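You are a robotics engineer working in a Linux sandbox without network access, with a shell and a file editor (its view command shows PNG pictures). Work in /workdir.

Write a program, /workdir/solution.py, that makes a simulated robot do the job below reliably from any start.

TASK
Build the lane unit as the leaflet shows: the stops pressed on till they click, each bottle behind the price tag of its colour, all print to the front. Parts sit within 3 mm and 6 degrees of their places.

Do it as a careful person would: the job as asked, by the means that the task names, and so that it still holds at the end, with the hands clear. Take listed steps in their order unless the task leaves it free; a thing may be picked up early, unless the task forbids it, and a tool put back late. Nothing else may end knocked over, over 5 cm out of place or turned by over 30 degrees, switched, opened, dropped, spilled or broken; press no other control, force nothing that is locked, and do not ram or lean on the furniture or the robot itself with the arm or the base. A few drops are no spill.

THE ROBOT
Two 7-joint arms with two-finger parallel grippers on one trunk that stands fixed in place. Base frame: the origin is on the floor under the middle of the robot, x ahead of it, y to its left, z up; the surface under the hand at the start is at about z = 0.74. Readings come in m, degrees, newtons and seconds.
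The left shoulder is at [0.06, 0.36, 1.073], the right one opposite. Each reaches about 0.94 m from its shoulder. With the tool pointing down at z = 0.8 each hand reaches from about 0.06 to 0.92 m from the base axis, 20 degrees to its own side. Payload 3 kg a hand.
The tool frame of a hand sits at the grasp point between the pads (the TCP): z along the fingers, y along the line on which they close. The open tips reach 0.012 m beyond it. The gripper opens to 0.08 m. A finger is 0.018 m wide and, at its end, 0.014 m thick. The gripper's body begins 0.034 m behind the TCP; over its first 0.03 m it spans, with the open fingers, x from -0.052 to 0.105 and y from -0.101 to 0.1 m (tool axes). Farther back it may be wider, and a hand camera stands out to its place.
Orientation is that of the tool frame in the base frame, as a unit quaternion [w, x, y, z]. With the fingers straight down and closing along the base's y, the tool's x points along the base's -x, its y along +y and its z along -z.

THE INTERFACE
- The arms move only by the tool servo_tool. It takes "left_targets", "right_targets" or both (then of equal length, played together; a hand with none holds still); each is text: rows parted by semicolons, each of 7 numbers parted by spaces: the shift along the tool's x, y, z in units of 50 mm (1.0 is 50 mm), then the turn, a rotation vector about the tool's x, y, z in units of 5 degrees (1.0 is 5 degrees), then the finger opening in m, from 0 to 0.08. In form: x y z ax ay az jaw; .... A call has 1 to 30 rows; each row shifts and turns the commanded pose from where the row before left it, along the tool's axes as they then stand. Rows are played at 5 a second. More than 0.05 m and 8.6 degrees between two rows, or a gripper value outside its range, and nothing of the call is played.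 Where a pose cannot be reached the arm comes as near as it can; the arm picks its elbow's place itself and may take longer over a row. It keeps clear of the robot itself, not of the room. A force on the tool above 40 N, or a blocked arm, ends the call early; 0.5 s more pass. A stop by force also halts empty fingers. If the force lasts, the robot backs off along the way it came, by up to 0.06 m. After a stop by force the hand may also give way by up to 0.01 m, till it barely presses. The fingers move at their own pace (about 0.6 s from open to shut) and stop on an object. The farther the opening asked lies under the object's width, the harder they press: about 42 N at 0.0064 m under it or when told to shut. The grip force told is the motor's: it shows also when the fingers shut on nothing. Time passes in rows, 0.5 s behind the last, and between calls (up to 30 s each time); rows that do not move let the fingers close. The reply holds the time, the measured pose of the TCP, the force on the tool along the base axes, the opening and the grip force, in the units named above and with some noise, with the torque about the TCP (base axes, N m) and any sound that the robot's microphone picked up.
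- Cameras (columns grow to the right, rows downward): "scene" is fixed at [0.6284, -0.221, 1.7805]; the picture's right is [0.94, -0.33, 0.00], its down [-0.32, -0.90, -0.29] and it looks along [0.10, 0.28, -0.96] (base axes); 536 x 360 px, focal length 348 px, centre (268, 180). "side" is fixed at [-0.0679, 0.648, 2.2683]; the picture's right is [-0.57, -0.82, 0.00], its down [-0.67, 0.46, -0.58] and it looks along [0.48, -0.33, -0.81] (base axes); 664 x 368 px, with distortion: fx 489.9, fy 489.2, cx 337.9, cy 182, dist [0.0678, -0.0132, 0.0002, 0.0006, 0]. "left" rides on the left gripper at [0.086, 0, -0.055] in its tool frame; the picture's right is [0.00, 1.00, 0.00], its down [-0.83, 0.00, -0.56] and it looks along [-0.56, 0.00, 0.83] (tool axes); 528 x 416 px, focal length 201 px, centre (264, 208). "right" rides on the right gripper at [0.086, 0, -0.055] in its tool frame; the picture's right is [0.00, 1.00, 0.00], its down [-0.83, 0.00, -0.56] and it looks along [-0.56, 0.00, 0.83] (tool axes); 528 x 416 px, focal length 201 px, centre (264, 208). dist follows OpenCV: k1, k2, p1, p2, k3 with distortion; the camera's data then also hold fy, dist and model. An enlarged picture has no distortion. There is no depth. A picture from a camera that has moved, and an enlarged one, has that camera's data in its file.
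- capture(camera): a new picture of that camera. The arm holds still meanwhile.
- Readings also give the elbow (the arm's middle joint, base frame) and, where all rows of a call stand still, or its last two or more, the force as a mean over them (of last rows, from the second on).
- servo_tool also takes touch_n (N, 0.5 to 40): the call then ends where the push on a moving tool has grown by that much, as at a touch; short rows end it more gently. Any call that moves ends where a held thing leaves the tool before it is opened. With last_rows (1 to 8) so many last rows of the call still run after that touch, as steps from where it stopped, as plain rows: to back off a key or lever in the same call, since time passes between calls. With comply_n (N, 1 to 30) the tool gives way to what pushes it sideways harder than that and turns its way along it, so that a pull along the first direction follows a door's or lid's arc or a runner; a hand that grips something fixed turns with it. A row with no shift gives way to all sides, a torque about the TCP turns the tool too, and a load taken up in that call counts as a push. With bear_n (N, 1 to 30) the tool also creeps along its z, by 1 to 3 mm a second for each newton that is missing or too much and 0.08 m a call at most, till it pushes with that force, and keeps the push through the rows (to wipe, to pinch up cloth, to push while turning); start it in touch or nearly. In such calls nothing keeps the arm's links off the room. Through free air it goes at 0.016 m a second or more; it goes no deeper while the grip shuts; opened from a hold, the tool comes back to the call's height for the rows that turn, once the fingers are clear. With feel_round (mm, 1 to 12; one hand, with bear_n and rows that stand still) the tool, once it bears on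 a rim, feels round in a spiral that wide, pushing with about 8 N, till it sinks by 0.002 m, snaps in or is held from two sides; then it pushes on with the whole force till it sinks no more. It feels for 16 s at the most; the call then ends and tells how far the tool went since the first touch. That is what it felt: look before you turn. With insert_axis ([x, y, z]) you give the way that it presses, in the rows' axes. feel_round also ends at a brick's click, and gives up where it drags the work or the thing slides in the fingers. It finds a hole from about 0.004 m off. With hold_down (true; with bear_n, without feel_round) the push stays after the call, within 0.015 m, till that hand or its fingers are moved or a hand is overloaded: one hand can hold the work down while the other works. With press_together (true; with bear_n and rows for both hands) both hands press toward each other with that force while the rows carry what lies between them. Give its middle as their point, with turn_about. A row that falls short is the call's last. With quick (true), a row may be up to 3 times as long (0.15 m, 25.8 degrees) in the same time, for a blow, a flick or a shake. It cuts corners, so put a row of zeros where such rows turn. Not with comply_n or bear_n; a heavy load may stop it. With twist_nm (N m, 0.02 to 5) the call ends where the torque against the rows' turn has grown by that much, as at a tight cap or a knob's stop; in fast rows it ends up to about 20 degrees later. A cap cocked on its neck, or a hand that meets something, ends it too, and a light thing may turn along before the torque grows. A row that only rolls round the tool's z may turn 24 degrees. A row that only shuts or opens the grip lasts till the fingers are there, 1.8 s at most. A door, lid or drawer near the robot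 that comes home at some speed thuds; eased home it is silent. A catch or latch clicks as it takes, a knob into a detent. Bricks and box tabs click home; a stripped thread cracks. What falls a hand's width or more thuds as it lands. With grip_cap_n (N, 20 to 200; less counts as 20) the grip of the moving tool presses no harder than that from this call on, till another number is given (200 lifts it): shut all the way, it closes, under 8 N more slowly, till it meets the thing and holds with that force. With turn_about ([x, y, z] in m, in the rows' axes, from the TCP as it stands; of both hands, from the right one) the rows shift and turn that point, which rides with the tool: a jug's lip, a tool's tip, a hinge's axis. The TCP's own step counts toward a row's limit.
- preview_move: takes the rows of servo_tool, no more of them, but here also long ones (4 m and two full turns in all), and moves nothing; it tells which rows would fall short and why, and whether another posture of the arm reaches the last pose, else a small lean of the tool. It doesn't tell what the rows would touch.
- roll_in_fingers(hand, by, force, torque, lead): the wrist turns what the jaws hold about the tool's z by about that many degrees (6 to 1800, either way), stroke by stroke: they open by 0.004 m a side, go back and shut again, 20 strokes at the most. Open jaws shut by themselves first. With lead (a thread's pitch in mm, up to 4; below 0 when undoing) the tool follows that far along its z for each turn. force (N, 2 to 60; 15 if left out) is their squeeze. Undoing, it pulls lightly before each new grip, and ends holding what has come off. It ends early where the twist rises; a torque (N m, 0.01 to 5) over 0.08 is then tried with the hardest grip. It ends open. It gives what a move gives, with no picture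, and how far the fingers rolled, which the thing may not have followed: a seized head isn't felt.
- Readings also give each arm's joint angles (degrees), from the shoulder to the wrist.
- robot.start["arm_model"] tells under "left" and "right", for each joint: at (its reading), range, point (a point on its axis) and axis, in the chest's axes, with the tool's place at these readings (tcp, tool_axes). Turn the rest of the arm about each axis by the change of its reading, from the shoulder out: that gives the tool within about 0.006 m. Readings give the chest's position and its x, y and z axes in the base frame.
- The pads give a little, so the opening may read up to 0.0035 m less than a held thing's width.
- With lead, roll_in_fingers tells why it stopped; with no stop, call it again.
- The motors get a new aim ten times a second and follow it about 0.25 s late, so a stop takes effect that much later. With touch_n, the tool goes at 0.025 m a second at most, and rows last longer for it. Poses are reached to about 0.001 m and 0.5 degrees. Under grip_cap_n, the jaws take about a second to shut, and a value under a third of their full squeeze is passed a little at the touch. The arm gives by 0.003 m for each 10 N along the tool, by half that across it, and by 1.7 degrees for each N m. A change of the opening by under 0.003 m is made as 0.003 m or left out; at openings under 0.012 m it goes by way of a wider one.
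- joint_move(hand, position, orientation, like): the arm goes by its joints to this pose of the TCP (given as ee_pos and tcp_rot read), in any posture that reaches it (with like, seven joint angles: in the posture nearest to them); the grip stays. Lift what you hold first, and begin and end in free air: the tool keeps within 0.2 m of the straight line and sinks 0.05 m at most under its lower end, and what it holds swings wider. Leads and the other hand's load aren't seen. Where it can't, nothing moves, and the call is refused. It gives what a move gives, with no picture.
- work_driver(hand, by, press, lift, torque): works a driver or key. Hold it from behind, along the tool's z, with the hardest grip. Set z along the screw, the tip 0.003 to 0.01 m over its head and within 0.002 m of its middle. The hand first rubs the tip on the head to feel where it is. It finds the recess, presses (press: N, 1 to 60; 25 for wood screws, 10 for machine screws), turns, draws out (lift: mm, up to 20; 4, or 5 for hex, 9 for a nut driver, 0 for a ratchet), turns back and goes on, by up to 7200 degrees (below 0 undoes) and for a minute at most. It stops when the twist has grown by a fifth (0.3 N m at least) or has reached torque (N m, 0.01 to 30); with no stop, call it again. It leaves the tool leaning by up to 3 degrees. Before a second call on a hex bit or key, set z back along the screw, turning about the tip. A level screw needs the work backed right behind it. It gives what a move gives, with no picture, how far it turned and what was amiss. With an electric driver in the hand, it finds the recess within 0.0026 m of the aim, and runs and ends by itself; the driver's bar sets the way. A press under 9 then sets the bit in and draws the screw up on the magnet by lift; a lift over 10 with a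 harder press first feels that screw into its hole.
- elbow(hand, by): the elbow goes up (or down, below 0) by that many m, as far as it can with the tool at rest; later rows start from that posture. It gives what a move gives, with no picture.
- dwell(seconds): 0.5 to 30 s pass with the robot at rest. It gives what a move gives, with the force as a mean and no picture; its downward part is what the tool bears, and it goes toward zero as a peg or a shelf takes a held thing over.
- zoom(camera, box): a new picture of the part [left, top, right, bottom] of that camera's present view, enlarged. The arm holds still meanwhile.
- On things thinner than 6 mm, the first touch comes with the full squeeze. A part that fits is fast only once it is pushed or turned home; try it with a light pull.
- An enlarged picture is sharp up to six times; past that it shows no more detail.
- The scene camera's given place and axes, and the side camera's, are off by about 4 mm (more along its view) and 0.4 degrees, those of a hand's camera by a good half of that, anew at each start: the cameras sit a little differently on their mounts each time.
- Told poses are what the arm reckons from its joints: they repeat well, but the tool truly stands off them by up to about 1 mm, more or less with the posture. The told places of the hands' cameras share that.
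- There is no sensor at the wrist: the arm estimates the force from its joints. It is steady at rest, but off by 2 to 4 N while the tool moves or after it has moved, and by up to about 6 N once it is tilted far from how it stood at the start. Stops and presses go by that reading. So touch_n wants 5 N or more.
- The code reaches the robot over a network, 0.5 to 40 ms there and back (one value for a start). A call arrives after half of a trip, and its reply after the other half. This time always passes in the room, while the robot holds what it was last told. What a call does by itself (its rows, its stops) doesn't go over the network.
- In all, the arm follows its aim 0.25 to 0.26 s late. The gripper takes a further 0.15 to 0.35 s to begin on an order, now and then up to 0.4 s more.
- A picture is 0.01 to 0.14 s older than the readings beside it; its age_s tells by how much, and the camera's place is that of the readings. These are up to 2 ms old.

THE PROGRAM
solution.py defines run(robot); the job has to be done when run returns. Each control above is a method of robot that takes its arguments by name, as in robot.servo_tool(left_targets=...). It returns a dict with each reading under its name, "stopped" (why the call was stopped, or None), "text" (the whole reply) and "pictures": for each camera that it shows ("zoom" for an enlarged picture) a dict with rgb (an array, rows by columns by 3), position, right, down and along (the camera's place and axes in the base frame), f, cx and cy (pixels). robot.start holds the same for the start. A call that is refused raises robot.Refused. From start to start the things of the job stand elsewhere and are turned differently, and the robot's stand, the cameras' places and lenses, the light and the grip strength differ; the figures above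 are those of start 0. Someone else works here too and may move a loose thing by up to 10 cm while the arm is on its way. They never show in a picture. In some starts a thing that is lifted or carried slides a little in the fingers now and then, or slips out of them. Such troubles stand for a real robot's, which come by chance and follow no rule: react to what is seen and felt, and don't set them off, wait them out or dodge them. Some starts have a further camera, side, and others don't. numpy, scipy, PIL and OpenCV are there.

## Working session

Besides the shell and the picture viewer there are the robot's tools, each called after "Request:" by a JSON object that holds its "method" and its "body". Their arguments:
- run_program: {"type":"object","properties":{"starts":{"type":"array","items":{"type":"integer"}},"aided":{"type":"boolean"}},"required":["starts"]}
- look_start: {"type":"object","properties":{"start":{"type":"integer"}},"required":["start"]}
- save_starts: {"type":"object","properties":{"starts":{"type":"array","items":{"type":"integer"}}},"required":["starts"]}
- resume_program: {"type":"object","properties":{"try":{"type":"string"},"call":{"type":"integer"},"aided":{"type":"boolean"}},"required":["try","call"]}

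Start 0 reads:
time: 0.0
left_ee_pos: [0.6254, 0.2605, 1.0038]
left_tcp_rot: [0.001, 0.0, 1.0, -0.001]
left_ft_force: [0.0, 0.0, 0.0]
left_wrist_torque: [0.0, 0.0, 0.0]
left_opening: 0.08
left_grip_force: 0.1
left_joint angles: [5.8, 8.5, 4.3, 118.1, -0.7, 53.3, 10.5]
left_elbow: [0.1869, 0.3409, 1.3729]
right_ee_pos: [0.5426, -0.216, 1.0765]
right_tcp_rot: [0.0, 0.001, 1.0, 0.0]
right_ft_force: [0.0, 0.0, 0.0]
right_wrist_torque: [0.0, 0.0, 0.0]
right_opening: 0.08
right_grip_force: 0.2
right_joint angles: [10.9, -7.7, 5.6, 126.6, 0.8, 61.1, 16.0]
right_elbow: [0.0971, -0.345, 1.397]
chest position: [0.0002, -0.0, 1.073]
chest axes: [[1.0, -0.0004, 0.0], [0.0004, 1.0, 0.0], [0.0, 0.0, 1.0]]
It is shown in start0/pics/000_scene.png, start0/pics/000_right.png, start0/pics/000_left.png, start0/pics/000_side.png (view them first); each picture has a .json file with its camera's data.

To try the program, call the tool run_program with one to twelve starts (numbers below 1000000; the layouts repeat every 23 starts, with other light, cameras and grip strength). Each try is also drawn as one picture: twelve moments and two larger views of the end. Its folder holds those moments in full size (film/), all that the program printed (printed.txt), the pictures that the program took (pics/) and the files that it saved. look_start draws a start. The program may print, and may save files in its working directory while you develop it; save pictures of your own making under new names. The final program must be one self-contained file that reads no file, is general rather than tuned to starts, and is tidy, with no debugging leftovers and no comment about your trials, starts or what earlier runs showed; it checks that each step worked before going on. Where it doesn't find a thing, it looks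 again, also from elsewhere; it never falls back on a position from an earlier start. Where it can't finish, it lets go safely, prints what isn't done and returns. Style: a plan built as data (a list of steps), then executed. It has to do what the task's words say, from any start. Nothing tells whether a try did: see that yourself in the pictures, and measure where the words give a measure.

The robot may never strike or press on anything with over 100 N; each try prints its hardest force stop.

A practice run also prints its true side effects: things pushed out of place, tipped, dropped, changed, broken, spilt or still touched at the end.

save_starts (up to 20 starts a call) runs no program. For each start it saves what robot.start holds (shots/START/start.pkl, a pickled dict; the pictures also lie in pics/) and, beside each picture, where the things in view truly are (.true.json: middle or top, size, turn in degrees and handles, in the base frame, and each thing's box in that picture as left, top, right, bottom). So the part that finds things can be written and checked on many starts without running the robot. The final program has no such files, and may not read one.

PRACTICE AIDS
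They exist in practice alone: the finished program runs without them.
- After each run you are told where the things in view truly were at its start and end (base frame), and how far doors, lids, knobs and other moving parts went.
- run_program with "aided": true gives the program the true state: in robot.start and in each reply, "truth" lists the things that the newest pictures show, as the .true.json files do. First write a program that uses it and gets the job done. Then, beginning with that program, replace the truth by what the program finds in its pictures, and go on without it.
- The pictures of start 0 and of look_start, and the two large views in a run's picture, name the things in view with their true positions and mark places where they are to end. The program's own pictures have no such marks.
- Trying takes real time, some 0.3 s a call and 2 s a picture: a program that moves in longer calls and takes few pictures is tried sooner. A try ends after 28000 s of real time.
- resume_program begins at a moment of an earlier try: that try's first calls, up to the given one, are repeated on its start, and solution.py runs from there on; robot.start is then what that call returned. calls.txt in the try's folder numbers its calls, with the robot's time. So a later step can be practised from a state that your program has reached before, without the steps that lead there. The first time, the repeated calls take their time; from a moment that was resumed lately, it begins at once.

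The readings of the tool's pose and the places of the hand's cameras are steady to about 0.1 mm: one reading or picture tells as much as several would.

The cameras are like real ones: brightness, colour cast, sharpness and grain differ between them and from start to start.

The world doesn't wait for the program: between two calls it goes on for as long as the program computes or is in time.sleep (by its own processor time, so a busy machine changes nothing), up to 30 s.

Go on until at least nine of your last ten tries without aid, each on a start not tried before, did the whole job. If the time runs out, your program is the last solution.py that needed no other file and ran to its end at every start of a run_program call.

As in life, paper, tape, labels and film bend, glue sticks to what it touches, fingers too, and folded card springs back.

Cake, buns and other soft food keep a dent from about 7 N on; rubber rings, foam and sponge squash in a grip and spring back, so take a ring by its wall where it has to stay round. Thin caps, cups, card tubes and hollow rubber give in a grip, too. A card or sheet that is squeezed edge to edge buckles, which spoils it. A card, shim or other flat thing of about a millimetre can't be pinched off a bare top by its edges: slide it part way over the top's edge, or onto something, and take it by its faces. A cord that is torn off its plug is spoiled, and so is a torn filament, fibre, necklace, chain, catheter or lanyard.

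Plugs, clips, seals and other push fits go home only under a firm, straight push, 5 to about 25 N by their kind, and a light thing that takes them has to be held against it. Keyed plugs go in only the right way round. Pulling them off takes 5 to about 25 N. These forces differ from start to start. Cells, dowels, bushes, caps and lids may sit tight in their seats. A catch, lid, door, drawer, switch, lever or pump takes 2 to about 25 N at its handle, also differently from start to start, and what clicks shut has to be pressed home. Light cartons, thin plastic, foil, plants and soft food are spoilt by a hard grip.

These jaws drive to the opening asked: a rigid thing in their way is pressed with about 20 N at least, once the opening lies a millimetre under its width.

```bash
cd /workdir; ls -laR . | head -50; cat start0/pics/*.json; nproc; python3 -V; pip list 2>/dev/null
```

```text
.:
total 16
drwxr-xr-x  4 agent agent 4096 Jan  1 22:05 .
drwxr-xr-x 22 root  root  4096 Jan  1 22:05 ..
drwxr-xr-x  2 agent agent 4096 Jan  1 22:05 pics
drwxr-xr-x  3 agent agent 4096 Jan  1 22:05 start0

./pics:
total 8
drwxr-xr-x 2 agent agent 4096 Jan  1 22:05 .
drwxr-xr-x 4 agent agent 4096 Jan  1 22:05 ..

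./start0:
total 12
drwxr-xr-x 3 agent agent 4096 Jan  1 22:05 .
drwxr-xr-x 4 agent agent 4096 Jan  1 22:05 ..
drwxr-xr-x 2 agent agent 4096 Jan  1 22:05 pics

./start0/pics:
total 1324
drwxr-xr-x 2 agent agent   4096 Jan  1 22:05 .
drwxr-xr-x 3 agent agent   4096 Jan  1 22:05 ..
-rw-r--r-- 1 agent agent    194 Jan  1  1970 000_left.json
-rw-r--r-- 1 agent agent 308026 Jan  1  1970 000_left.png
-rw-r--r-- 1 agent agent    192 Jan  1  1970 000_right.json
-rw-r--r-- 1 agent agent 357354 Jan  1  1970 000_right.png
-rw-r--r-- 1 agent agent    198 Jan  1  1970 000_scene.json
-rw-r--r-- 1 agent agent 303847 Jan  1  1970 000_scene.png
-rw-r--r-- 1 agent agent    275 Jan  1  1970 000_side.json
-rw-r--r-- 1 agent agent 348288 Jan  1  1970 000_side.png
{"position": [0.5392, 0.2609, 1.0593], "right": [0.0017, 1.0, 0.001], "down": [0.8261, -0.002, 0.5635], "along": [0.5635, -0.0001, -0.8261], "f": 201.2, "cx": 264.0, "cy": 208.0, "age_s": 0.041}{"position": [0.4566, -0.2155, 1.131], "right": [0.0022, 1.0, 0.0016], "down": [0.8269, -0.0028, 0.5625], "along": [0.5625, 0.0, -0.8269], "f": 201.2, "cx": 264.0, "cy": 208.0, "age_s": 0.035}{"position": [0.6284, -0.221, 1.7805], "right": [0.9434, -0.3316, 0.0], "down": [-0.3169, -0.9017, -0.2939], "along": [0.0975, 0.2773, -0.9558], "f": 347.9, "cx": 268.0, "cy": 180.0, "age_s": 0.078}{"position": [-0.0679, 0.648, 2.2683], "right": [-0.5664, -0.8241, 0.0], "down": [-0.6693, 0.46, -0.5834], "along": [0.4808, -0.3305, -0.8122], "f": 489.9, "cx": 337.9, "cy": 182.0, "fy": 489.2, "dist": [0.0678, -0.0132, 0.0002, 0.0006, 0], "model": "radial", "age_s": 0.081}2
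Python 3.13.15
```

View /workdir/start0/pics/000_scene.png

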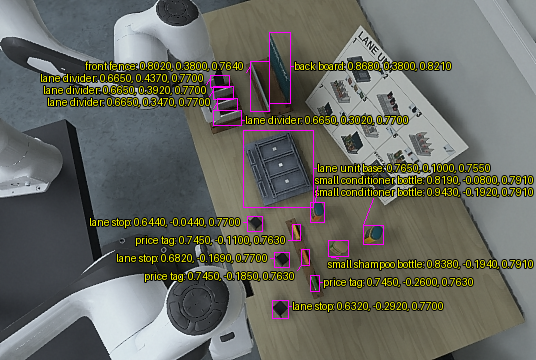

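View /workdir/start0/pics/000_right.png

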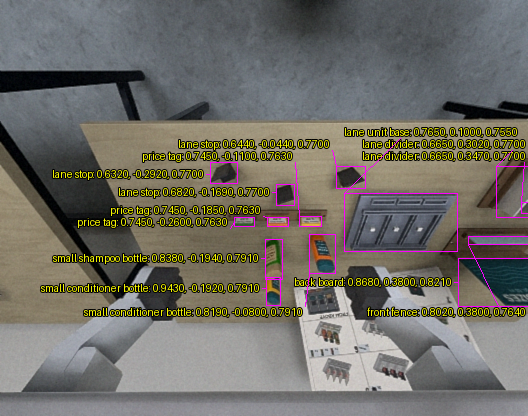

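View /workdir/start0/pics/000_left.png

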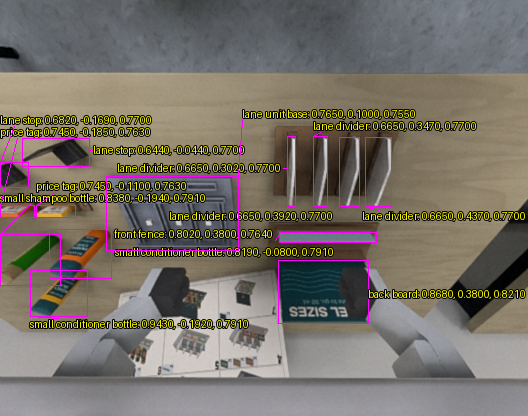

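View /workdir/start0/pics/000_side.png

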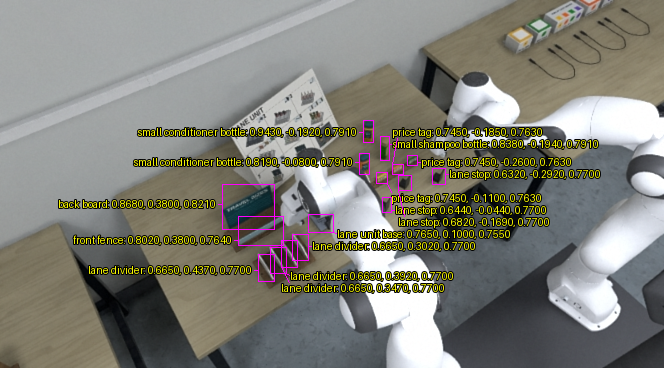

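Request:
{"method": "save_starts", "body": {"starts": [0,1,2,3,4,5,6,7,8,9,10,11,12,13,14,15,16,17,18,19]}}

```text
shots/0: start.pkl, pics/000_scene.true.json, pics/000_right.true.json, pics/000_left.true.json, pics/000_side.true.json
shots/1: start.pkl, pics/000_scene.true.json, pics/000_right.true.json, pics/000_left.true.json, pics/000_side.true.json
shots/2: start.pkl, pics/000_scene.true.json, pics/000_right.true.json, pics/000_left.true.json, pics/000_side.true.json
shots/3: start.pkl, pics/000_scene.true.json, pics/000_right.true.json, pics/000_left.true.json, pics/000_side.true.json
shots/4: start.pkl, pics/000_scene.true.json, pics/000_right.true.json, pics/000_left.true.json, pics/000_side.true.json
shots/5: start.pkl, pics/000_scene.true.json, pics/000_right.true.json, pics/000_left.true.json, pics/000_side.true.json
shots/6: start.pkl, pics/000_scene.true.json, pics/000_right.true.json, pics/000_left.true.json, pics/000_side.true.json
shots/7: start.pkl, pics/000_scene.true.json, pics/000_right.true.json, pics/000_left.true.json, pics/000_side.true.json
shots/8: start.pkl, pics/000_scene.true.json, pics/000_right.true.json, pics/000_left.true.json, pics/000_side.true.json
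shots/9: start.pkl, pics/000_scene.true.json, pics/000_right.true.json, pics/000_left.true.json, pics/000_side.true.json
shots/10: start.pkl, pics/000_scene.true.json, pics/000_right.true.json, pics/000_left.true.json, pics/000_side.true.json
shots/11: start.pkl, pics/000_scene.true.json, pics/000_right.true.json, pics/000_left.true.json, pics/000_side.true.json
shots/12: start.pkl, pics/000_scene.true.json, pics/000_right.true.json, pics/000_left.true.json, pics/000_side.true.json
shots/13: start.pkl, pics/000_scene.true.json, pics/000_right.true.json, pics/000_left.true.json, pics/000_side.true.json
shots/14: start.pkl, pics/000_scene.true.json, pics/000_right.true.json, pics/000_left.true.json, pics/000_side.true.json
shots/15: start.pkl, pics/000_scene.true.json, pics/000_right.true.json, pics/000_left.true.json, pics/000_side.true.json
shots/16: start.pkl, pics/000_scene.true.json, pics/000_right.true.json, pics/000_left.true.json, pics/000_side.true.json
shots/17: start.pkl, pics/000_scene.true.json, pics/000_right.true.json, pics/000_left.true.json, pics/000_side.true.json
shots/18: start.pkl, pics/000_scene.true.json, pics/000_right.true.json, pics/000_left.true.json, pics/000_side.true.json
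shots/19: start.pkl, pics/000_scene.true.json, pics/000_right.true.json, pics/000_left.true.json, pics/000_side.true.json
```

```bash
cd /workdir; ls -R shots | head -60; python3 -c "
import numpy, scipy, cv2, PIL; print(numpy.__version__, scipy.__version__, cv2.__version__, PIL.__version__)"; free -g
```

```text
shots:
0
1
10
11
12
13
14
15
16
17
18
19
2
3
4
5
6
7
8
9

shots/0:
pics
start.pkl

shots/0/pics:
000_left.json
000_left.png
000_left.true.json
000_right.json
000_right.png
000_right.true.json
000_scene.json
000_scene.png
000_scene.true.json
000_side.json
000_side.png
000_side.true.json

shots/1:
pics
start.pkl

shots/1/pics:
000_left.json
000_left.png
000_left.true.json
000_right.json
000_right.png
000_right.true.json
000_scene.json
000_scene.png
000_scene.true.json
000_side.json
000_side.png
000_side.true.json

shots/10:
pics
2.3.5 1.16.1 4.12.0 12.3.0
               total        used        free      shared  buff/cache   available
Mem:               3           0           3           0           0           3
Swap:              0           0           0
```

```bash
cd /workdir; python3 -c "
import json,pickle
d=json.load(open('shots/0/pics/000_scene.true.json'))
print(json.dumps(d,indent=0)[:200])
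for t in (d if isinstance(d,list) else d.get('things',d)): print(t)
s=pickle.load(open('shots/0/start.pkl','rb'))
for k,v in s.items():
    if k!='pictures': print(k,':',v)
for k,v in s['pictures'].items(): print(k,{a:(b if a!='rgb' else b.shape) for a,b in v.items()})
"
```

```text
{
"time_s": 0.0,
"things": [
{
"name": "lane divider",
"centre": [
0.665,
0.437,
0.77
],
"size": [
0.004,
0.096,
0.048
],
"yaw": -90.0,
"tilt": 0,
"foot_top_z": [
0.746,
0.794
],
"box": [
210,
75,
229
{'name': 'lane divider', 'centre': [0.665, 0.437, 0.77], 'size': [0.004, 0.096, 0.048], 'yaw': -90.0, 'tilt': 0, 'foot_top_z': [0.746, 0.794], 'box': [210, 75, 229, 87]}
{'name': 'lane divider', 'centre': [0.665, 0.392, 0.77], 'size': [0.004, 0.096, 0.048], 'yaw': -90.0, 'tilt': 0, 'foot_top_z': [0.746, 0.794], 'box': [213, 86, 233, 99]}
{'name': 'lane divider', 'centre': [0.665, 0.347, 0.77], 'size': [0.004, 0.096, 0.048], 'yaw': -90.0, 'tilt': 0, 'foot_top_z': [0.746, 0.794], 'box': [217, 98, 237, 110]}
{'name': 'lane divider', 'centre': [0.665, 0.302, 0.77], 'size': [0.004, 0.096, 0.048], 'yaw': -90.0, 'tilt': 0, 'foot_top_z': [0.746, 0.794], 'box': [213, 110, 241, 125]}
{'name': 'front fence', 'centre': [0.802, 0.38, 0.764], 'size': [0.18, 0.004, 0.036], 'yaw': -90.0, 'tilt': 0, 'foot_top_z': [0.746, 0.782], 'box': [250, 61, 269, 111]}
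{'name': 'back board', 'centre': [0.868, 0.38, 0.821], 'size': [0.18, 0.004, 0.15], 'yaw': -90.0, 'tilt': 0, 'foot_top_z': [0.746, 0.896], 'box': [269, 32, 290, 103]}
{'name': 'price tag', 'centre': [0.745, -0.26, 0.763], 'size': [0.044, 0.007, 0.034], 'yaw': -90.0, 'tilt': 0, 'foot_top_z': [0.746, 0.78], 'box': [310, 275, 319, 291]}
{'name': 'small shampoo bottle', 'centre': [0.838, -0.194, 0.791], 'size': [0.038, 0.026, 0.102], 'yaw': -56.0, 'tilt': 0, 'foot_top_z': [0.74, 0.842], 'box': [328, 240, 348, 256]}
{'name': 'price tag', 'centre': [0.745, -0.11, 0.763], 'size': [0.044, 0.007, 0.034], 'yaw': -90.0, 'tilt': 0, 'foot_top_z': [0.746, 0.78], 'box': [292, 224, 300, 240]}
{'name': 'small conditioner bottle', 'centre': [0.943, -0.192, 0.791], 'size': [0.038, 0.026, 0.102], 'yaw': -132.0, 'tilt': 0, 'foot_top_z': [0.74, 0.842], 'box': [363, 225, 383, 244]}
{'name': 'price tag', 'centre': [0.745, -0.185, 0.763], 'size': [0.044, 0.007, 0.034], 'yaw': -90.0, 'tilt': 0, 'foot_top_z': [0.746, 0.78], 'box': [301, 249, 309, 265]}
{'name': 'small conditioner bottle', 'centre': [0.819, -0.08, 0.791], 'size': [0.038, 0.026, 0.102], 'yaw': -99.0, 'tilt': 0, 'foot_top_z': [0.74, 0.842], 'box': [310, 202, 324, 222]}
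{'name': 'lane stop', 'centre': [0.644, -0.044, 0.77], 'size': [0.034, 0.03, 0.06], 'yaw': -66.0, 'tilt': 0, 'foot_top_z': [0.74, 0.8], 'box': [247, 216, 262, 231]}
{'name': 'lane stop', 'centre': [0.682, -0.169, 0.77], 'size': [0.034, 0.03, 0.06], 'yaw': -70.0, 'tilt': 0, 'foot_top_z': [0.74, 0.8], 'box': [274, 252, 289, 267]}
{'name': 'lane stop', 'centre': [0.632, -0.292, 0.77], 'size': [0.034, 0.03, 0.06], 'yaw': -66.0, 'tilt': 0, 'foot_top_z': [0.74, 0.8], 'box': [272, 300, 288, 318]}
{'name': 'lane unit base', 'centre': [0.765, 0.1, 0.755], 'size': [0.21, 0.158, 0.03], 'yaw': -90.0, 'tilt': 0, 'foot_top_z': [0.74, 0.77], 'box': [243, 130, 313, 207]}
stopped : None
text : time: 0.0
left_ee_pos: [0.6254, 0.2605, 1.0038]
left_tcp_rot: [0.001, 0.0, 1.0, -0.001]
left_ft_force: [0.0, 0.0, 0.0]
left_wrist_torque: [0.0, 0.0, 0.0]
left_opening: 0.08
left_grip_force: 0.1
left_joint angles: [5.8, 8.5, 4.3, 118.1, -0.7, 53.3, 10.5]
left_elbow: [0.1869, 0.3409, 1.3729]
right_ee_pos: [0.5426, -0.216, 1.0765]
right_tcp_rot: [0.0, 0.001, 1.0, 0.0]
right_ft_force: [0.0, 0.0, 0.0]
right_wrist_torque: [0.0, 0.0, 0.0]
right_opening: 0.08
right_grip_force: 0.2
right_joint angles: [10.9, -7.7, 5.6, 126.6, 0.8, 61.1, 16.0]
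right_elbow: [0.0971, -0.345, 1.397]
chest position: [0.0002, -0.0, 1.073]
chest axes: [[1.0, -0.0004, 0.0], [0.0004, 1.0, 0.0], [0.0, 0.0, 1.0]]
time : 0.0
left_ee_pos : [0.6254, 0.2605, 1.0038]
left_tcp_rot : [0.001, 0.0, 1.0, -0.001]
left_ft_force : [0.0, 0.0, 0.0]
left_wrist_torque : [0.0, 0.0, 0.0]
left_opening : 0.08
left_grip_force : 0.1
left_joint angles : [5.8, 8.5, 4.3, 118.1, -0.7, 53.3, 10.5]
left_elbow : [0.1869, 0.3409, 1.3729]
right_ee_pos : [0.5426, -0.216, 1.0765]
right_tcp_rot : [0.0, 0.001, 1.0, 0.0]
right_ft_force : [0.0, 0.0, 0.0]
right_wrist_torque : [0.0, 0.0, 0.0]
right_opening : 0.08
right_grip_force : 0.2
right_joint angles : [10.9, -7.7, 5.6, 126.6, 0.8, 61.1, 16.0]
right_elbow : [0.0971, -0.345, 1.397]
chest position : [0.0002, -0.0, 1.073]
chest axes : [[1.0, -0.0004, 0.0], [0.0004, 1.0, 0.0], [0.0, 0.0, 1.0]]
arm_model : {'left': {'at': [5.77, 8.5, 4.3, 118.14, -0.73, 53.31, 10.46], 'range': [[-164.0, 164.0], [-99.0, 99.0], [-164.0, 164.0], [6.0, 174.0], [-164.0, 164.0], [-33.0, 179.0], [-209.0, 119.0]], 'point': [[0.06, 0.36, 0.0], [0.06, 0.36, 0.0], [0.1065, 0.3553, 0.3125], [0.1868, 0.341, 0.3004], [0.5385, 0.277, 0.1376], [0.5385, 0.277, 0.1376], [0.6251, 0.2609, 0.0307]], 'axis': [[0.0, 0.0, -1.0], [0.1005, 0.9949, 0.0], [-0.147, 0.0149, -0.989], [0.1741, 0.9847, -0.0111], [-0.7893, 0.1462, 0.5964], [0.1816, 0.9834, -0.0008], [-0.0013, 0.0011, 1.0]], 'slides': [False, False, False, False, False, False, False], 'tcp': [0.6253, 0.2608, -0.0693], 'tool_axes': [[-1.0, 0.0001, -0.0013], [0.0001, 1.0, -0.0011], [0.0013, -0.0011, -1.0]]}, 'right': {'at': [10.85, -7.69, 5.6, 126.56, 0.84, 61.09, 16.03], 'range': [[-164.0, 164.0], [-99.0, 99.0], [-164.0, 164.0], [6.0, 174.0], [-164.0, 164.0], [-33.0, 179.0], [-209.0, 119.0]], 'point': [[0.06, -0.36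, 0.0], [0.06, -0.36, 0.0], [0.0185, -0.368, 0.3132], [0.0969, -0.3447, 0.3241], [0.458, -0.24, 0.2107], [0.458, -0.24, 0.2107], [0.5426, -0.2158, 0.1037]], 'axis': [[0.0, 0.0, 1.0], [-0.1882, 0.9821, 0.0], [-0.1315, -0.0252, 0.991], [-0.2823, 0.9592, -0.0131], [0.8416, 0.2411, -0.4834], [-0.2755, 0.9613, -0.0002], [0.0001, -0.0001, -1.0]], 'slides': [False, False, False, False, False, False, False], 'tcp': [0.5426, -0.2158, 0.0037], 'tool_axes': [[-1.0, 0.0007, -0.0001], [0.0007, 1.0, -0.0001], [0.0001, -0.0001, -1.0]]}}
scene {'position': array([ 0.6284, -0.221 ,  1.7805]), 'right': array([ 0.9434, -0.3316,  0.    ]), 'down': array([-0.3169, -0.9017, -0.2939]), 'along': array([ 0.0975,  0.2773, -0.9558]), 'f': 347.9, 'cx': 268.0, 'cy': 180.0, 'age_s': 0.078, 'rgb': (360, 536, 3)}
right {'position': array([ 0.4566, -0.2155,  1.131 ]), 'right': array([0.0022, 1.    , 0.0016]), 'down': array([ 0.8269, -0.0028,  0.5625]), 'along': array([ 0.5625,  0.    , -0.8269]), 'f': 201.2, 'cx': 264.0, 'cy': 208.0, 'age_s': 0.035, 'rgb': (416, 528, 3)}
left {'position': array([0.5392, 0.2609, 1.0593]), 'right': array([0.0017, 1.    , 0.001 ]), 'down': array([ 0.8261, -0.002 ,  0.5635]), 'along': array([ 5.635e-01, -1.000e-04, -8.261e-01]), 'f': 201.2, 'cx': 264.0, 'cy': 208.0, 'age_s': 0.041, 'rgb': (416, 528, 3)}
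side {'position': array([-0.0679,  0.648 ,  2.2683]), 'right': array([-0.5664, -0.8241,  0.    ]), 'down': array([-0.6693,  0.46  , -0.5834]), 'along': array([ 0.4808, -0.3305, -0.8122]), 'f': 489.9, 'cx': 337.9, 'cy': 182.0, 'fy': 489.2, 'dist': array([ 0.0678, -0.0132,  0.0002,  0.0006,  0.    ]), 'model': 'radial', 'age_s': 0.081, 'rgb': (368, 664, 3)}
```

```bash
cd /workdir; python3 -c "
from PIL import Image
ims=[Image.open(f'shots/{i}/pics/000_scene.png') for i in range(20)]
print([i.size for i in ims])
for b in range(0,20,9):
    W=Image.new('RGB',(536*3,360*3))
    for k,im in enumerate(ims[b:b+9]): W.paste(im,((k%3)*536,(k//3)*360))
    W.save(f'/tmp/m{b}.png')
"
```

```text
[(536, 360), (536, 360), (536, 360), (536, 360), (536, 360), (536, 360), (536, 360), (536, 360), (536, 360), (536, 360), (536, 360), (536, 360), (536, 360), (536, 360), (536, 360), (536, 360), (536, 360), (536, 360), (536, 360), (536, 360)]
```

View /tmp/m0.png

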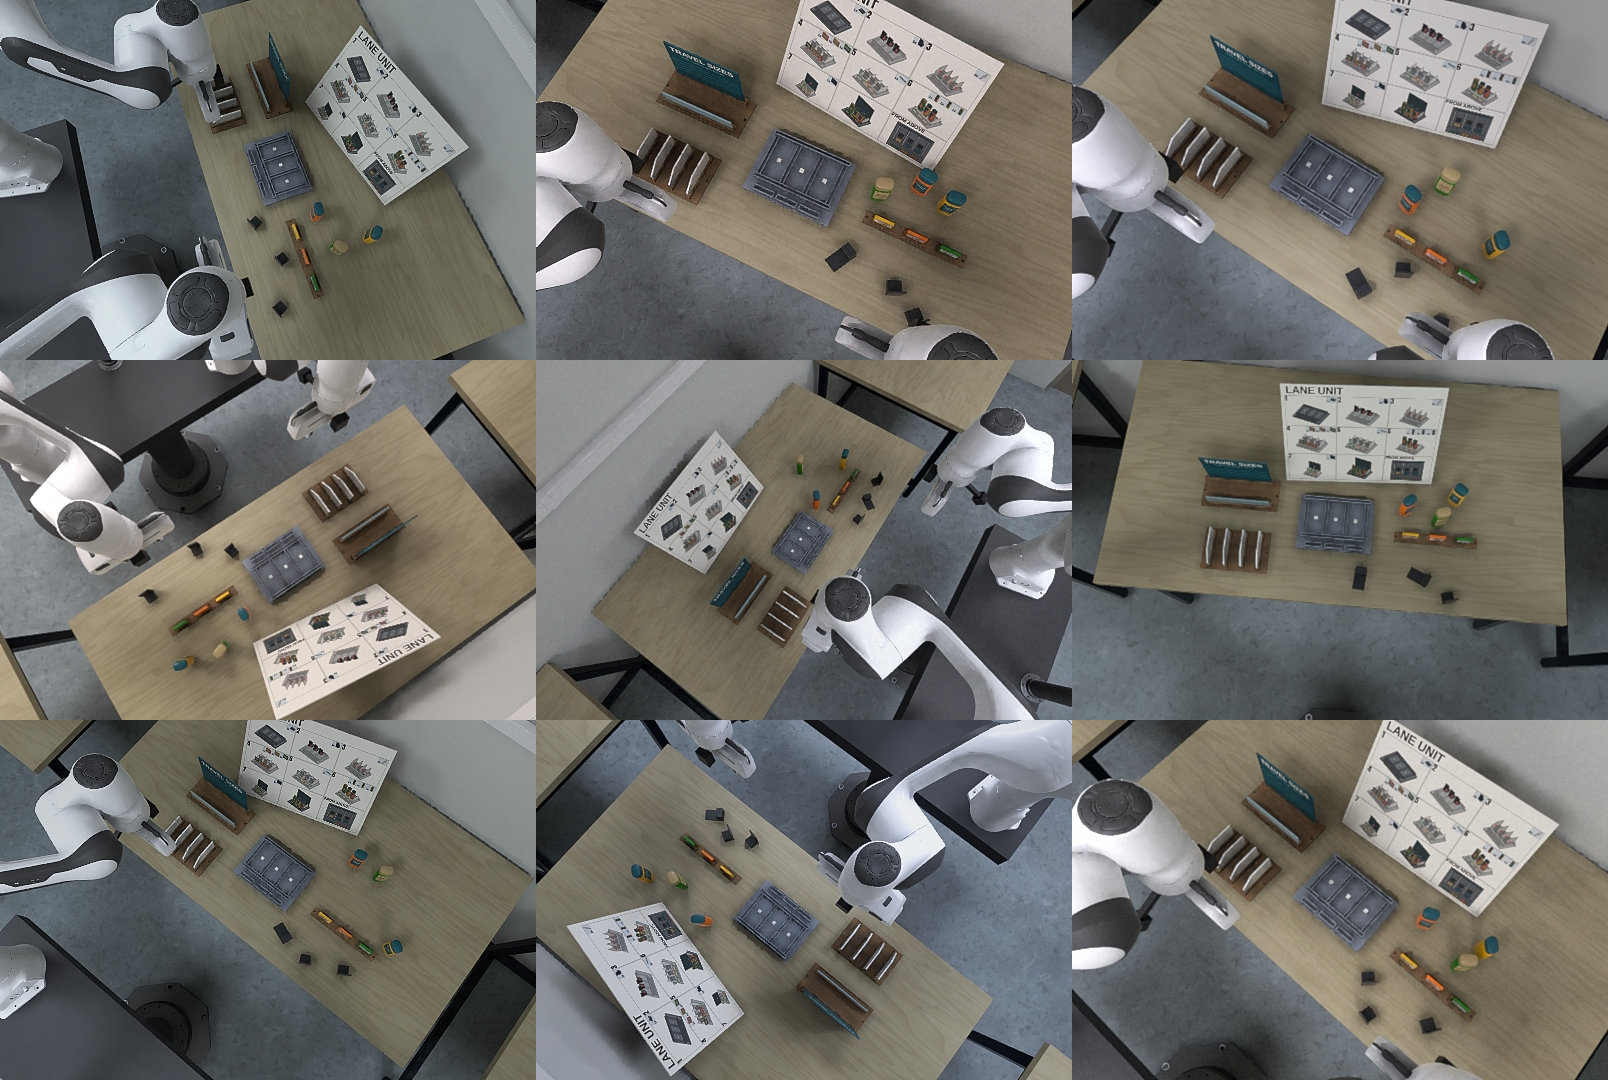

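```bash
cd /workdir; cat > /tmp/tab.py <<'E'
import json,pickle,glob,sys
for i in map(int,sys.argv[1:]):
    th={}
    for f in glob.glob(f'shots/{i}/pics/*.true.json'):
        for t in json.load(open(f))['things']:
            th[(t['name'],tuple(t['centre']))]=t
    s=pickle.load(open(f'shots/{i}/start.pkl','rb'))
    print('==',i,list(s['pictures']),s['left_ee_pos'],s['right_ee_pos'],s['chest position'])
    out={}
    for k in sorted(th):
        t=th[k]
        ex={a:b for a,b in t.items() if a not in('name','centre','size','yaw','tilt','foot_top_z','box')}
        out.setdefault(t['name'],[]).append(f"{t['centre']} y{t['yaw']:.0f}"+(f" T{t['tilt']} {t['size']} {t['foot_top_z']}" if t['tilt'] else '')+(str(ex) if ex else ''))
    for n,v in out.items():
        if n=='lane divider': v=v[:1]
        if n in('front fence',): continue
        if n=='price tag': v=v[:1]
        print('  ',n[-14:],' | '.join(v))
E
python3 /tmp/tab.py 0 1 2 3 4 5 6 7 8 9 10 11 12 13 14 15 16 17 18 19
```

```text
== 0 ['scene', 'right', 'left', 'side'] [0.6254, 0.2605, 1.0038] [0.5426, -0.216, 1.0765] [0.0002, -0.0, 1.073]
   back board [0.868, 0.38, 0.821] y-90
   lane divider [0.665, 0.302, 0.77] y-90
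   lane stop [0.632, -0.292, 0.77] y-66 | [0.644, -0.044, 0.77] y-66 | [0.682, -0.169, 0.77] y-70
   lane unit base [0.765, 0.1, 0.755] y-90
   price tag [0.745, -0.26, 0.763] y-90
   itioner bottle [0.819, -0.08, 0.791] y-99 | [0.943, -0.192, 0.791] y-132
   shampoo bottle [0.838, -0.194, 0.791] y-56
== 1 ['scene', 'right', 'left', 'side'] [0.5363, 0.209, 1.0072] [0.4895, -0.2954, 1.0712] [-0.0002, -0.0001, 1.0731]
   back board [0.868, 0.28, 0.821] y-90
   lane divider [0.665, 0.202, 0.77] y-90
   lane stop [0.592, -0.345, 0.77] y-46 | [0.628, -0.285, 0.77] y-66 | [0.638, -0.158, 0.755] y-119 T90 [0.034, 0.03, 0.06] [0.74, 0.77]
   lane unit base [0.765, 0.0, 0.755] y-90
   price tag [0.745, -0.36, 0.763] y-90
   itioner bottle [0.836, -0.321, 0.791] y-87 | [0.855, -0.252, 0.791] y-101
   shampoo bottle [0.801, -0.177, 0.791] y-70
== 2 ['scene', 'right', 'left', 'side'] [0.5034, 0.1573, 1.0893] [0.5597, -0.3276, 0.9827] [0.0001, 0.0, 1.0733]
   back board [0.868, 0.33, 0.821] y-90
   lane divider [0.665, 0.252, 0.77] y-90
   lane stop [0.615, -0.128, 0.755] y150 T90 [0.034, 0.03, 0.06] [0.74, 0.77] | [0.633, -0.311, 0.77] y-73 | [0.687, -0.192, 0.77] y-63
   lane unit base [0.765, 0.05, 0.755] y-90
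   price tag [0.745, -0.31, 0.763] y-90
   itioner bottle [0.815, -0.13, 0.791] y-109 | [0.826, -0.326, 0.791] y-136
   shampoo bottle [0.894, -0.175, 0.791] y-86
== 3 ['scene', 'right', 'left', 'side'] [0.5557, 0.3434, 1.0609] [0.5549, -0.1887, 1.0024] [-0.0, 0.0001, 1.0731]
   back board [0.868, 0.38, 0.821] y-90
   lane divider [0.665, 0.302, 0.77] y-90
   lane stop [0.577, -0.103, 0.77] y-99 | [0.621, -0.296, 0.77] y-86 | [0.644, -0.012, 0.77] y-81
   lane unit base [0.765, 0.1, 0.755] y-90
   price tag [0.745, -0.26, 0.763] y-90
   itioner bottle [0.824, -0.082, 0.791] y0 | [0.843, -0.301, 0.791] y-110
   shampoo bottle [0.871, -0.19, 0.791] y-72
== 4 ['scene', 'right', 'left', 'side'] [0.5519, 0.1955, 1.0656] [0.4756, -0.2399, 1.0775] [0.0001, 0.0, 1.073]
   back board [0.868, 0.28, 0.821] y-90
   lane divider [0.665, 0.202, 0.77] y-90
   lane stop [0.633, -0.2, 0.77] y-101 | [0.634, -0.289, 0.755] y-125 T90 [0.034, 0.03, 0.06] [0.74, 0.77] | [0.655, -0.388, 0.77] y-38
   lane unit base [0.765, 0.0, 0.755] y-90
   price tag [0.745, -0.36, 0.763] y-90
   itioner bottle [0.808, -0.16, 0.791] y-46 | [0.812, -0.379, 0.791] y-74
   shampoo bottle [0.95, -0.259, 0.791] y-66
== 5 ['scene', 'right', 'left', 'side'] [0.4509, 0.7345, 0.9843] [0.3709, -0.6416, 1.0144] [-0.0001, 0.0, 1.073]
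   back board [0.868, 0.33, 0.821] y-90
   lane divider [0.665, 0.252, 0.77] y-90
   lane stop [0.583, -0.273, 0.77] y-77 | [0.615, -0.031, 0.755] y-95 T90 [0.034, 0.03, 0.06] [0.74, 0.77] | [0.635, -0.192, 0.755] y154 T90 [0.034, 0.03, 0.06] [0.74, 0.77]
   price tag [0.745, -0.31, 0.763] y-90
   itioner bottle [0.823, -0.147, 0.791] y-55 | [0.867, -0.284, 0.791] y-126
   shampoo bottle [0.797, -0.238, 0.791] y-72
== 6 ['scene', 'right', 'left', 'side'] [0.5776, 0.1963, 1.0758] [0.3174, -0.6916, 0.9847] [0.0, 0.0001, 1.0732]
   back board [0.868, 0.23, 0.821] y-90
   lane divider [0.665, 0.152, 0.77] y-90
   lane stop [0.609, -0.29, 0.77] y-64 | [0.631, -0.188, 0.755] y160 T90 [0.034, 0.03, 0.06] [0.74, 0.77] | [0.655, -0.398, 0.77] y-60
   price tag [0.745, -0.41, 0.763] y-90
   itioner bottle [0.791, -0.467, 0.791] y-123 | [0.947, -0.23, 0.791] y-79
   shampoo bottle [0.955, -0.316, 0.791] y-59
== 7 ['scene', 'right', 'left', 'side'] [0.6177, 0.1802, 1.0391] [0.546, -0.2756, 1.0191] [0.0001, 0.0, 1.073]
   back board [0.868, 0.33, 0.821] y-90
   lane divider [0.665, 0.252, 0.77] y-90
   lane stop [0.623, -0.168, 0.77] y-103 | [0.63, -0.317, 0.755] y35 T90 [0.034, 0.03, 0.06] [0.74, 0.77] | [0.656, -0.238, 0.77] y-122
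   lane unit base [0.765, 0.05, 0.755] y-90
   price tag [0.745, -0.31, 0.763] y-90
   itioner bottle [0.903, -0.114, 0.791] y-51 | [0.909, -0.341, 0.791] y-132
   shampoo bottle [0.859, -0.247, 0.791] y-114
== 8 ['scene', 'right', 'left', 'side'] [0.5357, 0.1323, 1.0836] [0.5408, -0.3409, 1.0514] [-0.0001, -0.0, 1.0731]
   back board [0.868, 0.28, 0.821] y-90
   lane divider [0.665, 0.202, 0.77] y-90
   lane stop [0.592, -0.217, 0.77] y-104 | [0.656, -0.165, 0.77] y-47 | [0.664, -0.334, 0.77] y-33
   lane unit base [0.765, 0.0, 0.755] y-90
   price tag [0.745, -0.36, 0.763] y-90
   itioner bottle [0.848, -0.182, 0.791] y-66 | [0.879, -0.325, 0.791] y43
   shampoo bottle [0.818, -0.306, 0.791] y-54
== 9 ['scene', 'right', 'left', 'side'] [0.5097, 0.1358, 0.9844] [0.5796, -0.2939, 1.0357] [-0.0002, -0.0002, 1.073]
   back board [0.868, 0.23, 0.821] y-90
   lane divider [0.665, 0.152, 0.77] y-90
   lane stop [0.588, -0.433, 0.77] y-79 | [0.609, -0.207, 0.77] y-95 | [0.67, -0.313, 0.755] y-123 T90 [0.034, 0.03, 0.06] [0.74, 0.77]
   lane unit base [0.765, -0.05, 0.755] y-90
   price tag [0.745, -0.41, 0.763] y-90
   itioner bottle [0.849, -0.233, 0.791] y-76 | [0.96, -0.357, 0.791] y-94
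   shampoo bottle [0.896, -0.322, 0.791] y-41
== 10 ['scene', 'right', 'left', 'side'] [0.631, 0.296, 1.023] [0.6119, -0.1918, 1.0462] [0.0001, -0.0001, 1.0729]
   back board [0.868, 0.33, 0.821] y-90
   lane divider [0.665, 0.252, 0.77] y-90
   lane stop [0.599, -0.193, 0.77] y-51 | [0.605, -0.038, 0.77] y-42 | [0.659, -0.116, 0.77] y-115
   lane unit base [0.765, 0.05, 0.755] y-90
   price tag [0.745, -0.31, 0.763] y-90
   itioner bottle [0.817, -0.117, 0.791] y11 | [0.905, -0.341, 0.791] y142
   shampoo bottle [0.818, -0.265, 0.791] y-45
== 11 ['scene', 'right', 'left', 'side'] [0.5974, 0.2021, 1.0554] [0.539, -0.2598, 1.0728] [0.0, 0.0, 1.073]
   back board [0.868, 0.33, 0.821] y-90
   lane divider [0.665, 0.252, 0.77] y-90
   lane stop [0.607, -0.219, 0.755] y-172 T90 [0.034, 0.03, 0.06] [0.74, 0.77] | [0.681, -0.294, 0.77] y-97 | [0.693, -0.174, 0.77] y-71
   lane unit base [0.765, 0.05, 0.755] y-90
   price tag [0.745, -0.31, 0.763] y-90
   itioner bottle [0.834, -0.31, 0.791] y-171 | [0.859, -0.12, 0.791] y-98
   shampoo bottle [0.812, -0.234, 0.791] y-53
== 12 ['scene', 'right', 'left', 'side'] [0.3906, 0.6188, 0.9866] [0.5291, -0.2432, 1.0235] [-0.0, -0.0001, 1.073]
   back board [0.868, 0.28, 0.821] y-90
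   lane divider [0.665, 0.202, 0.77] y-90
   lane stop [0.64, -0.345, 0.755] y-146 T90 [0.034, 0.03, 0.06] [0.74, 0.77] | [0.65, -0.251, 0.77] y-84 | [0.667, -0.178, 0.77] y-57
   lane unit base [0.765, 0.0, 0.755] y-90
   price tag [0.745, -0.36, 0.763] y-90
   itioner bottle [0.859, -0.187, 0.791] y82 | [0.93, -0.38, 0.791] y-120
   shampoo bottle [0.843, -0.3, 0.791] y-97
== 13 ['scene', 'right', 'left', 'side'] [0.6117, 0.3235, 1.0072] [0.4929, -0.2373, 0.9814] [0.0001, 0.0, 1.073]
   back board [0.868, 0.33, 0.821] y-90
   lane divider [0.665, 0.252, 0.77] y-90
   lane stop [0.603, -0.082, 0.755] y-43 T90 [0.034, 0.03, 0.06] [0.74, 0.77] | [0.629, -0.211, 0.77] y-100 | [0.634, -0.313, 0.755] y-170 T90 [0.034, 0.03, 0.06] [0.74, 0.77]
   lane unit base [0.765, 0.05, 0.755] y-90
   price tag [0.745, -0.31, 0.763] y-90
   itioner bottle [0.808, -0.306, 0.791] y-132 | [0.832, -0.106, 0.791] y-115
   shampoo bottle [0.935, -0.203, 0.791] y-65
== 14 ['scene', 'right', 'left', 'side'] [0.6072, 0.2429, 1.0396] [0.5114, -0.1714, 1.0083] [0.0002, 0.0002, 1.073]
   back board [0.868, 0.33, 0.821] y-90
   lane divider [0.665, 0.252, 0.77] y-90
   lane stop [0.592, -0.116, 0.77] y-52 | [0.599, -0.237, 0.77] y-91 | [0.69, -0.128, 0.77] y-88
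   lane unit base [0.765, 0.05, 0.755] y-90
   price tag [0.745, -0.31, 0.763] y-90
   itioner bottle [0.793, -0.211, 0.791] y-87 | [0.844, -0.234, 0.791] y-118
   shampoo bottle [0.941, -0.152, 0.791] y48
== 15 ['scene', 'right', 'left', 'side'] [0.6266, 0.1633, 0.989] [0.5673, -0.3055, 1.013] [-0.0002, -0.0001, 1.073]
   back board [0.868, 0.28, 0.821] y-90
   lane divider [0.665, 0.202, 0.77] y-90
   lane stop [0.598, -0.241, 0.755] y-148 T90 [0.034, 0.03, 0.06] [0.74, 0.77] | [0.616, -0.161, 0.77] y-94 | [0.679, -0.225, 0.77] y-63
   lane unit base [0.765, 0.0, 0.755] y-90
   price tag [0.745, -0.36, 0.763] y-90
   itioner bottle [0.814, -0.226, 0.791] y-85 | [0.955, -0.354, 0.791] y-52
   shampoo bottle [0.931, -0.266, 0.791] y-69
== 16 ['scene', 'right', 'left', 'side'] [0.5963, 0.2525, 1.0513] [0.5751, -0.2891, 1.0683] [-0.0001, -0.0002, 1.073]
   back board [0.868, 0.33, 0.821] y-90
   lane divider [0.665, 0.252, 0.77] y-90
   lane stop [0.608, -0.19, 0.77] y-93 | [0.646, -0.336, 0.755] y118 T90 [0.034, 0.03, 0.06] [0.74, 0.77] | [0.651, -0.119, 0.755] y-69 T90 [0.034, 0.03, 0.06] [0.74, 0.77]
   lane unit base [0.765, 0.05, 0.755] y-90
   price tag [0.745, -0.31, 0.763] y-90
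   itioner bottle [0.83, -0.093, 0.791] y-82 | [0.865, -0.285, 0.791] y-114
   shampoo bottle [0.84, -0.218, 0.791] y-110
== 17 ['scene', 'right', 'left', 'side'] [0.5206, 0.2298, 0.9814] [0.6208, -0.2601, 0.9828] [-0.0001, -0.0001, 1.073]
   back board [0.868, 0.38, 0.821] y-90
   lane divider [0.665, 0.302, 0.77] y-90
   lane stop [0.587, 0.008, 0.77] y-107 | [0.619, -0.206, 0.77] y-91 | [0.679, -0.07, 0.77] y-126
   lane unit base [0.765, 0.1, 0.755] y-90
   price tag [0.745, -0.26, 0.763] y-90
   itioner bottle [0.816, -0.134, 0.791] y18 | [0.848, -0.307, 0.791] y-78
   shampoo bottle [0.923, -0.149, 0.791] y-60
== 18 ['scene', 'right', 'left', 'side'] [0.592, 0.359, 1.0802] [0.5545, -0.1882, 1.0091] [0.0001, 0.0, 1.073]
   back board [0.868, 0.38, 0.821] y-90
   lane divider [0.665, 0.302, 0.77] y-90
   lane stop [0.616, -0.264, 0.755] y-70 T90 [0.034, 0.03, 0.06] [0.74, 0.77] | [0.684, -0.06, 0.77] y-78 | [0.694, -0.197, 0.77] y-93
   lane unit base [0.765, 0.1, 0.755] y-90
   price tag [0.745, -0.26, 0.763] y-90
   itioner bottle [0.828, -0.081, 0.791] y-95 | [0.838, -0.291, 0.791] y5
   shampoo bottle [0.812, -0.171, 0.791] y-80
== 19 ['scene', 'right', 'left', 'side'] [0.5853, 0.2714, 1.0329] [0.5316, -0.1482, 1.0641] [0.0002, -0.0001, 1.0731]
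   back board [0.868, 0.38, 0.821] y-90
   lane divider [0.665, 0.302, 0.77] y-90
   lane stop [0.601, -0.009, 0.77] y-74 | [0.618, -0.28, 0.755] y-35 T90 [0.034, 0.03, 0.06] [0.74, 0.77] | [0.663, -0.157, 0.77] y-104
   lane unit base [0.765, 0.1, 0.755] y-90
   price tag [0.745, -0.26, 0.763] y-90
   itioner bottle [0.828, -0.304, 0.791] y-148 | [0.886, -0.137, 0.791] y-66
   shampoo bottle [0.951, -0.171, 0.791] y-96
```

Request:
{"method": "save_starts", "body": {"starts": [20,21,22]}}

```text
shots/20: start.pkl, pics/000_scene.true.json, pics/000_right.true.json, pics/000_left.true.json, pics/000_side.true.json
shots/21: start.pkl, pics/000_scene.true.json, pics/000_right.true.json, pics/000_left.true.json, pics/000_side.true.json
shots/22: start.pkl, pics/000_scene.true.json, pics/000_right.true.json, pics/000_left.true.json, pics/000_side.true.json
```

```bash
cd /workdir; python3 /tmp/tab.py 20 21 22; mkdir -p dev; cat > dev/base.py <<'E'
import numpy as np, cv2, pickle
from scipy.spatial.transform import Rotation as Rot

def quat_to_R(q):
    return Rot.from_quat([q[1], q[2], q[3], q[0]]).as_matrix()
def R_to_quat(R):
    x,y,z,w = Rot.from_matrix(R).as_quat(); return [w,x,y,z]
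DOWN = np.diag([-1.,1.,-1.])
def rz(d): return Rot.from_euler('z', d, degrees=True).as_matrix()
def ry(d): return Rot.from_euler('y', d, degrees=True).as_matrix()
def rx(d): return Rot.from_euler('x', d, degrees=True).as_matrix()

class Arm:
    def __init__(s, robot, name):
        s.robot, s.name = robot, name
        s.take(robot.start); s.jaw = s.opening
    def take(s, r):
        n = s.name
        s.r = r
        s.p = np.array(r[n+'_ee_pos']); s.R = quat_to_R(r[n+'_tcp_rot'])
        s.f = np.array(r[n+'_ft_force']); s.opening = r[n+'_opening']
    def rows(s, way, step=0.045, turn=8.0):
        p, R = s.p, s.R; rows = []
        for q, Q, jaw in way:
            q = np.array(q, float)
            rv = Rot.from_matrix(R.T @ Q).as_rotvec()
            n = max(1, int(np.ceil(max(np.linalg.norm(q-p)/step, np.degrees(np.linalg.norm(rv))/turn))))
            for i in range(n):
                Ri = R @ Rot.from_rotvec(rv*i/n).as_matrix()
                d = Ri.T @ (q-p)/n/0.05
                a = np.degrees(rv)/n/5
                rows.append(' '.join(f'{v:.5f}' for v in (*d, *a, jaw)))
            p, R = q, Q
        return rows
    def go(s, p, R=None, jaw=None, step=0.045, turn=8.0, **kw):
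        if jaw is not None: s.jaw = jaw
        rows = s.rows([(p, s.R if R is None else R, s.jaw)], step, turn)
        for i in range(0, len(rows), 30):
            r = s.robot.servo_tool(**{s.name+'_targets': ';'.join(rows[i:i+30])}, **kw)
            s.take(r)
            if r['stopped']: break
        print(s.name, 'go', np.round(p,4), '->', s.p, 'f', s.f, 'op', s.opening, r['stopped'])
        return r

def project(cam, P):
    d = np.asarray(P, float) - cam['position']
    z = d @ cam['along']
    return np.stack([cam['cx'] + cam['f']*(d @ cam['right'])/z, cam['cy'] + cam['f']*(d @ cam['down'])/z], -1)

def zoom_at(robot, camname, cam, P, factor):
    u, v = project(cam, P)
    H, W = cam['rgb'].shape[:2]
    w, h = W/factor/2, H/factor/2
    u = min(max(u, w), W-w); v = min(max(v, h), H-h)
    r = robot.zoom(camera=camname, box=[int(u-w), int(v-h), int(u+w), int(v+h)])
    return r['pictures']['zoom']
E
cat dev/base.py > solution.py; cat >> solution.py <<'E'

def run(robot):
    R = Arm(robot,'right'); L = Arm(robot,'left')
    r = L.go([0.55,0.45,1.1], DOWN)
    print(r['text'], list(r['pictures']))
    r = R.go([0.76,0.05,1.0], ry(-20)@DOWN)
    print(r['text'], list(r['pictures']))
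    r = robot.capture(camera='right'); print(r['text'])
    cam = r['pictures']['right']
    for box in ([132,180,396,388],[176,200,352,338]):
        r = robot.zoom(camera='right', box=box); print(r['text'], {k:(v if k!='rgb' else v.shape) for k,v in r['pictures']['zoom'].items()})
    r = R.go([0.80,0.05,0.98], ry(-10)@DOWN)
    r = robot.capture(camera='right'); cam = r['pictures']['right']
    for y in (0.15,0.05,-0.05):
        for x,z in ((0.93,0.77),(1.0,0.83),(1.07,0.89)):
            zoom_at(robot,'right',cam,[x,y,z],4)
E
```

```text
== 20 ['scene', 'right', 'left', 'side'] [0.5693, 0.3058, 1.0199] [0.5396, -0.2403, 1.0202] [-0.0001, -0.0001, 1.073]
   back board [0.868, 0.38, 0.821] y-90
   lane divider [0.665, 0.302, 0.77] y-90
   lane stop [0.616, 0.016, 0.755] y-124 T90 [0.034, 0.03, 0.06] [0.74, 0.77] | [0.649, -0.166, 0.77] y-116 | [0.685, -0.309, 0.77] y-83
   lane unit base [0.765, 0.1, 0.755] y-90
   price tag [0.745, -0.26, 0.763] y-90
   itioner bottle [0.809, -0.111, 0.791] y-90 | [0.849, -0.291, 0.791] y-48
   shampoo bottle [0.806, -0.191, 0.791] y-82
== 21 ['scene', 'right', 'left', 'side'] [0.5832, 0.1925, 0.9947] [0.5089, -0.1755, 1.0737] [-0.0001, -0.0001, 1.073]
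   back board [0.868, 0.33, 0.821] y-90
   lane divider [0.665, 0.252, 0.77] y-90
   lane stop [0.606, -0.236, 0.77] y-50 | [0.658, -0.171, 0.77] y-61 | [0.675, -0.242, 0.77] y-133
   lane unit base [0.765, 0.05, 0.755] y-90
   price tag [0.745, -0.31, 0.763] y-90
   itioner bottle [0.824, -0.145, 0.791] y70 | [0.906, -0.261, 0.791] y161
   shampoo bottle [0.844, -0.248, 0.791] y-79
== 22 ['scene', 'right', 'left', 'side'] [0.505, 0.2325, 1.0438] [0.6484, -0.2418, 1.034] [0.0001, 0.0001, 1.0732]
   back board [0.868, 0.33, 0.821] y-90
   lane divider [0.665, 0.252, 0.77] y-90
   lane stop [0.624, -0.208, 0.77] y-119 | [0.636, -0.126, 0.77] y-80 | [0.677, -0.27, 0.77] y-73
   lane unit base [0.765, 0.05, 0.755] y-90
   price tag [0.745, -0.31, 0.763] y-90
   itioner bottle [0.797, -0.125, 0.791] y-52 | [0.817, -0.312, 0.791] y-86
   shampoo bottle [0.81, -0.232, 0.791] y-32
```

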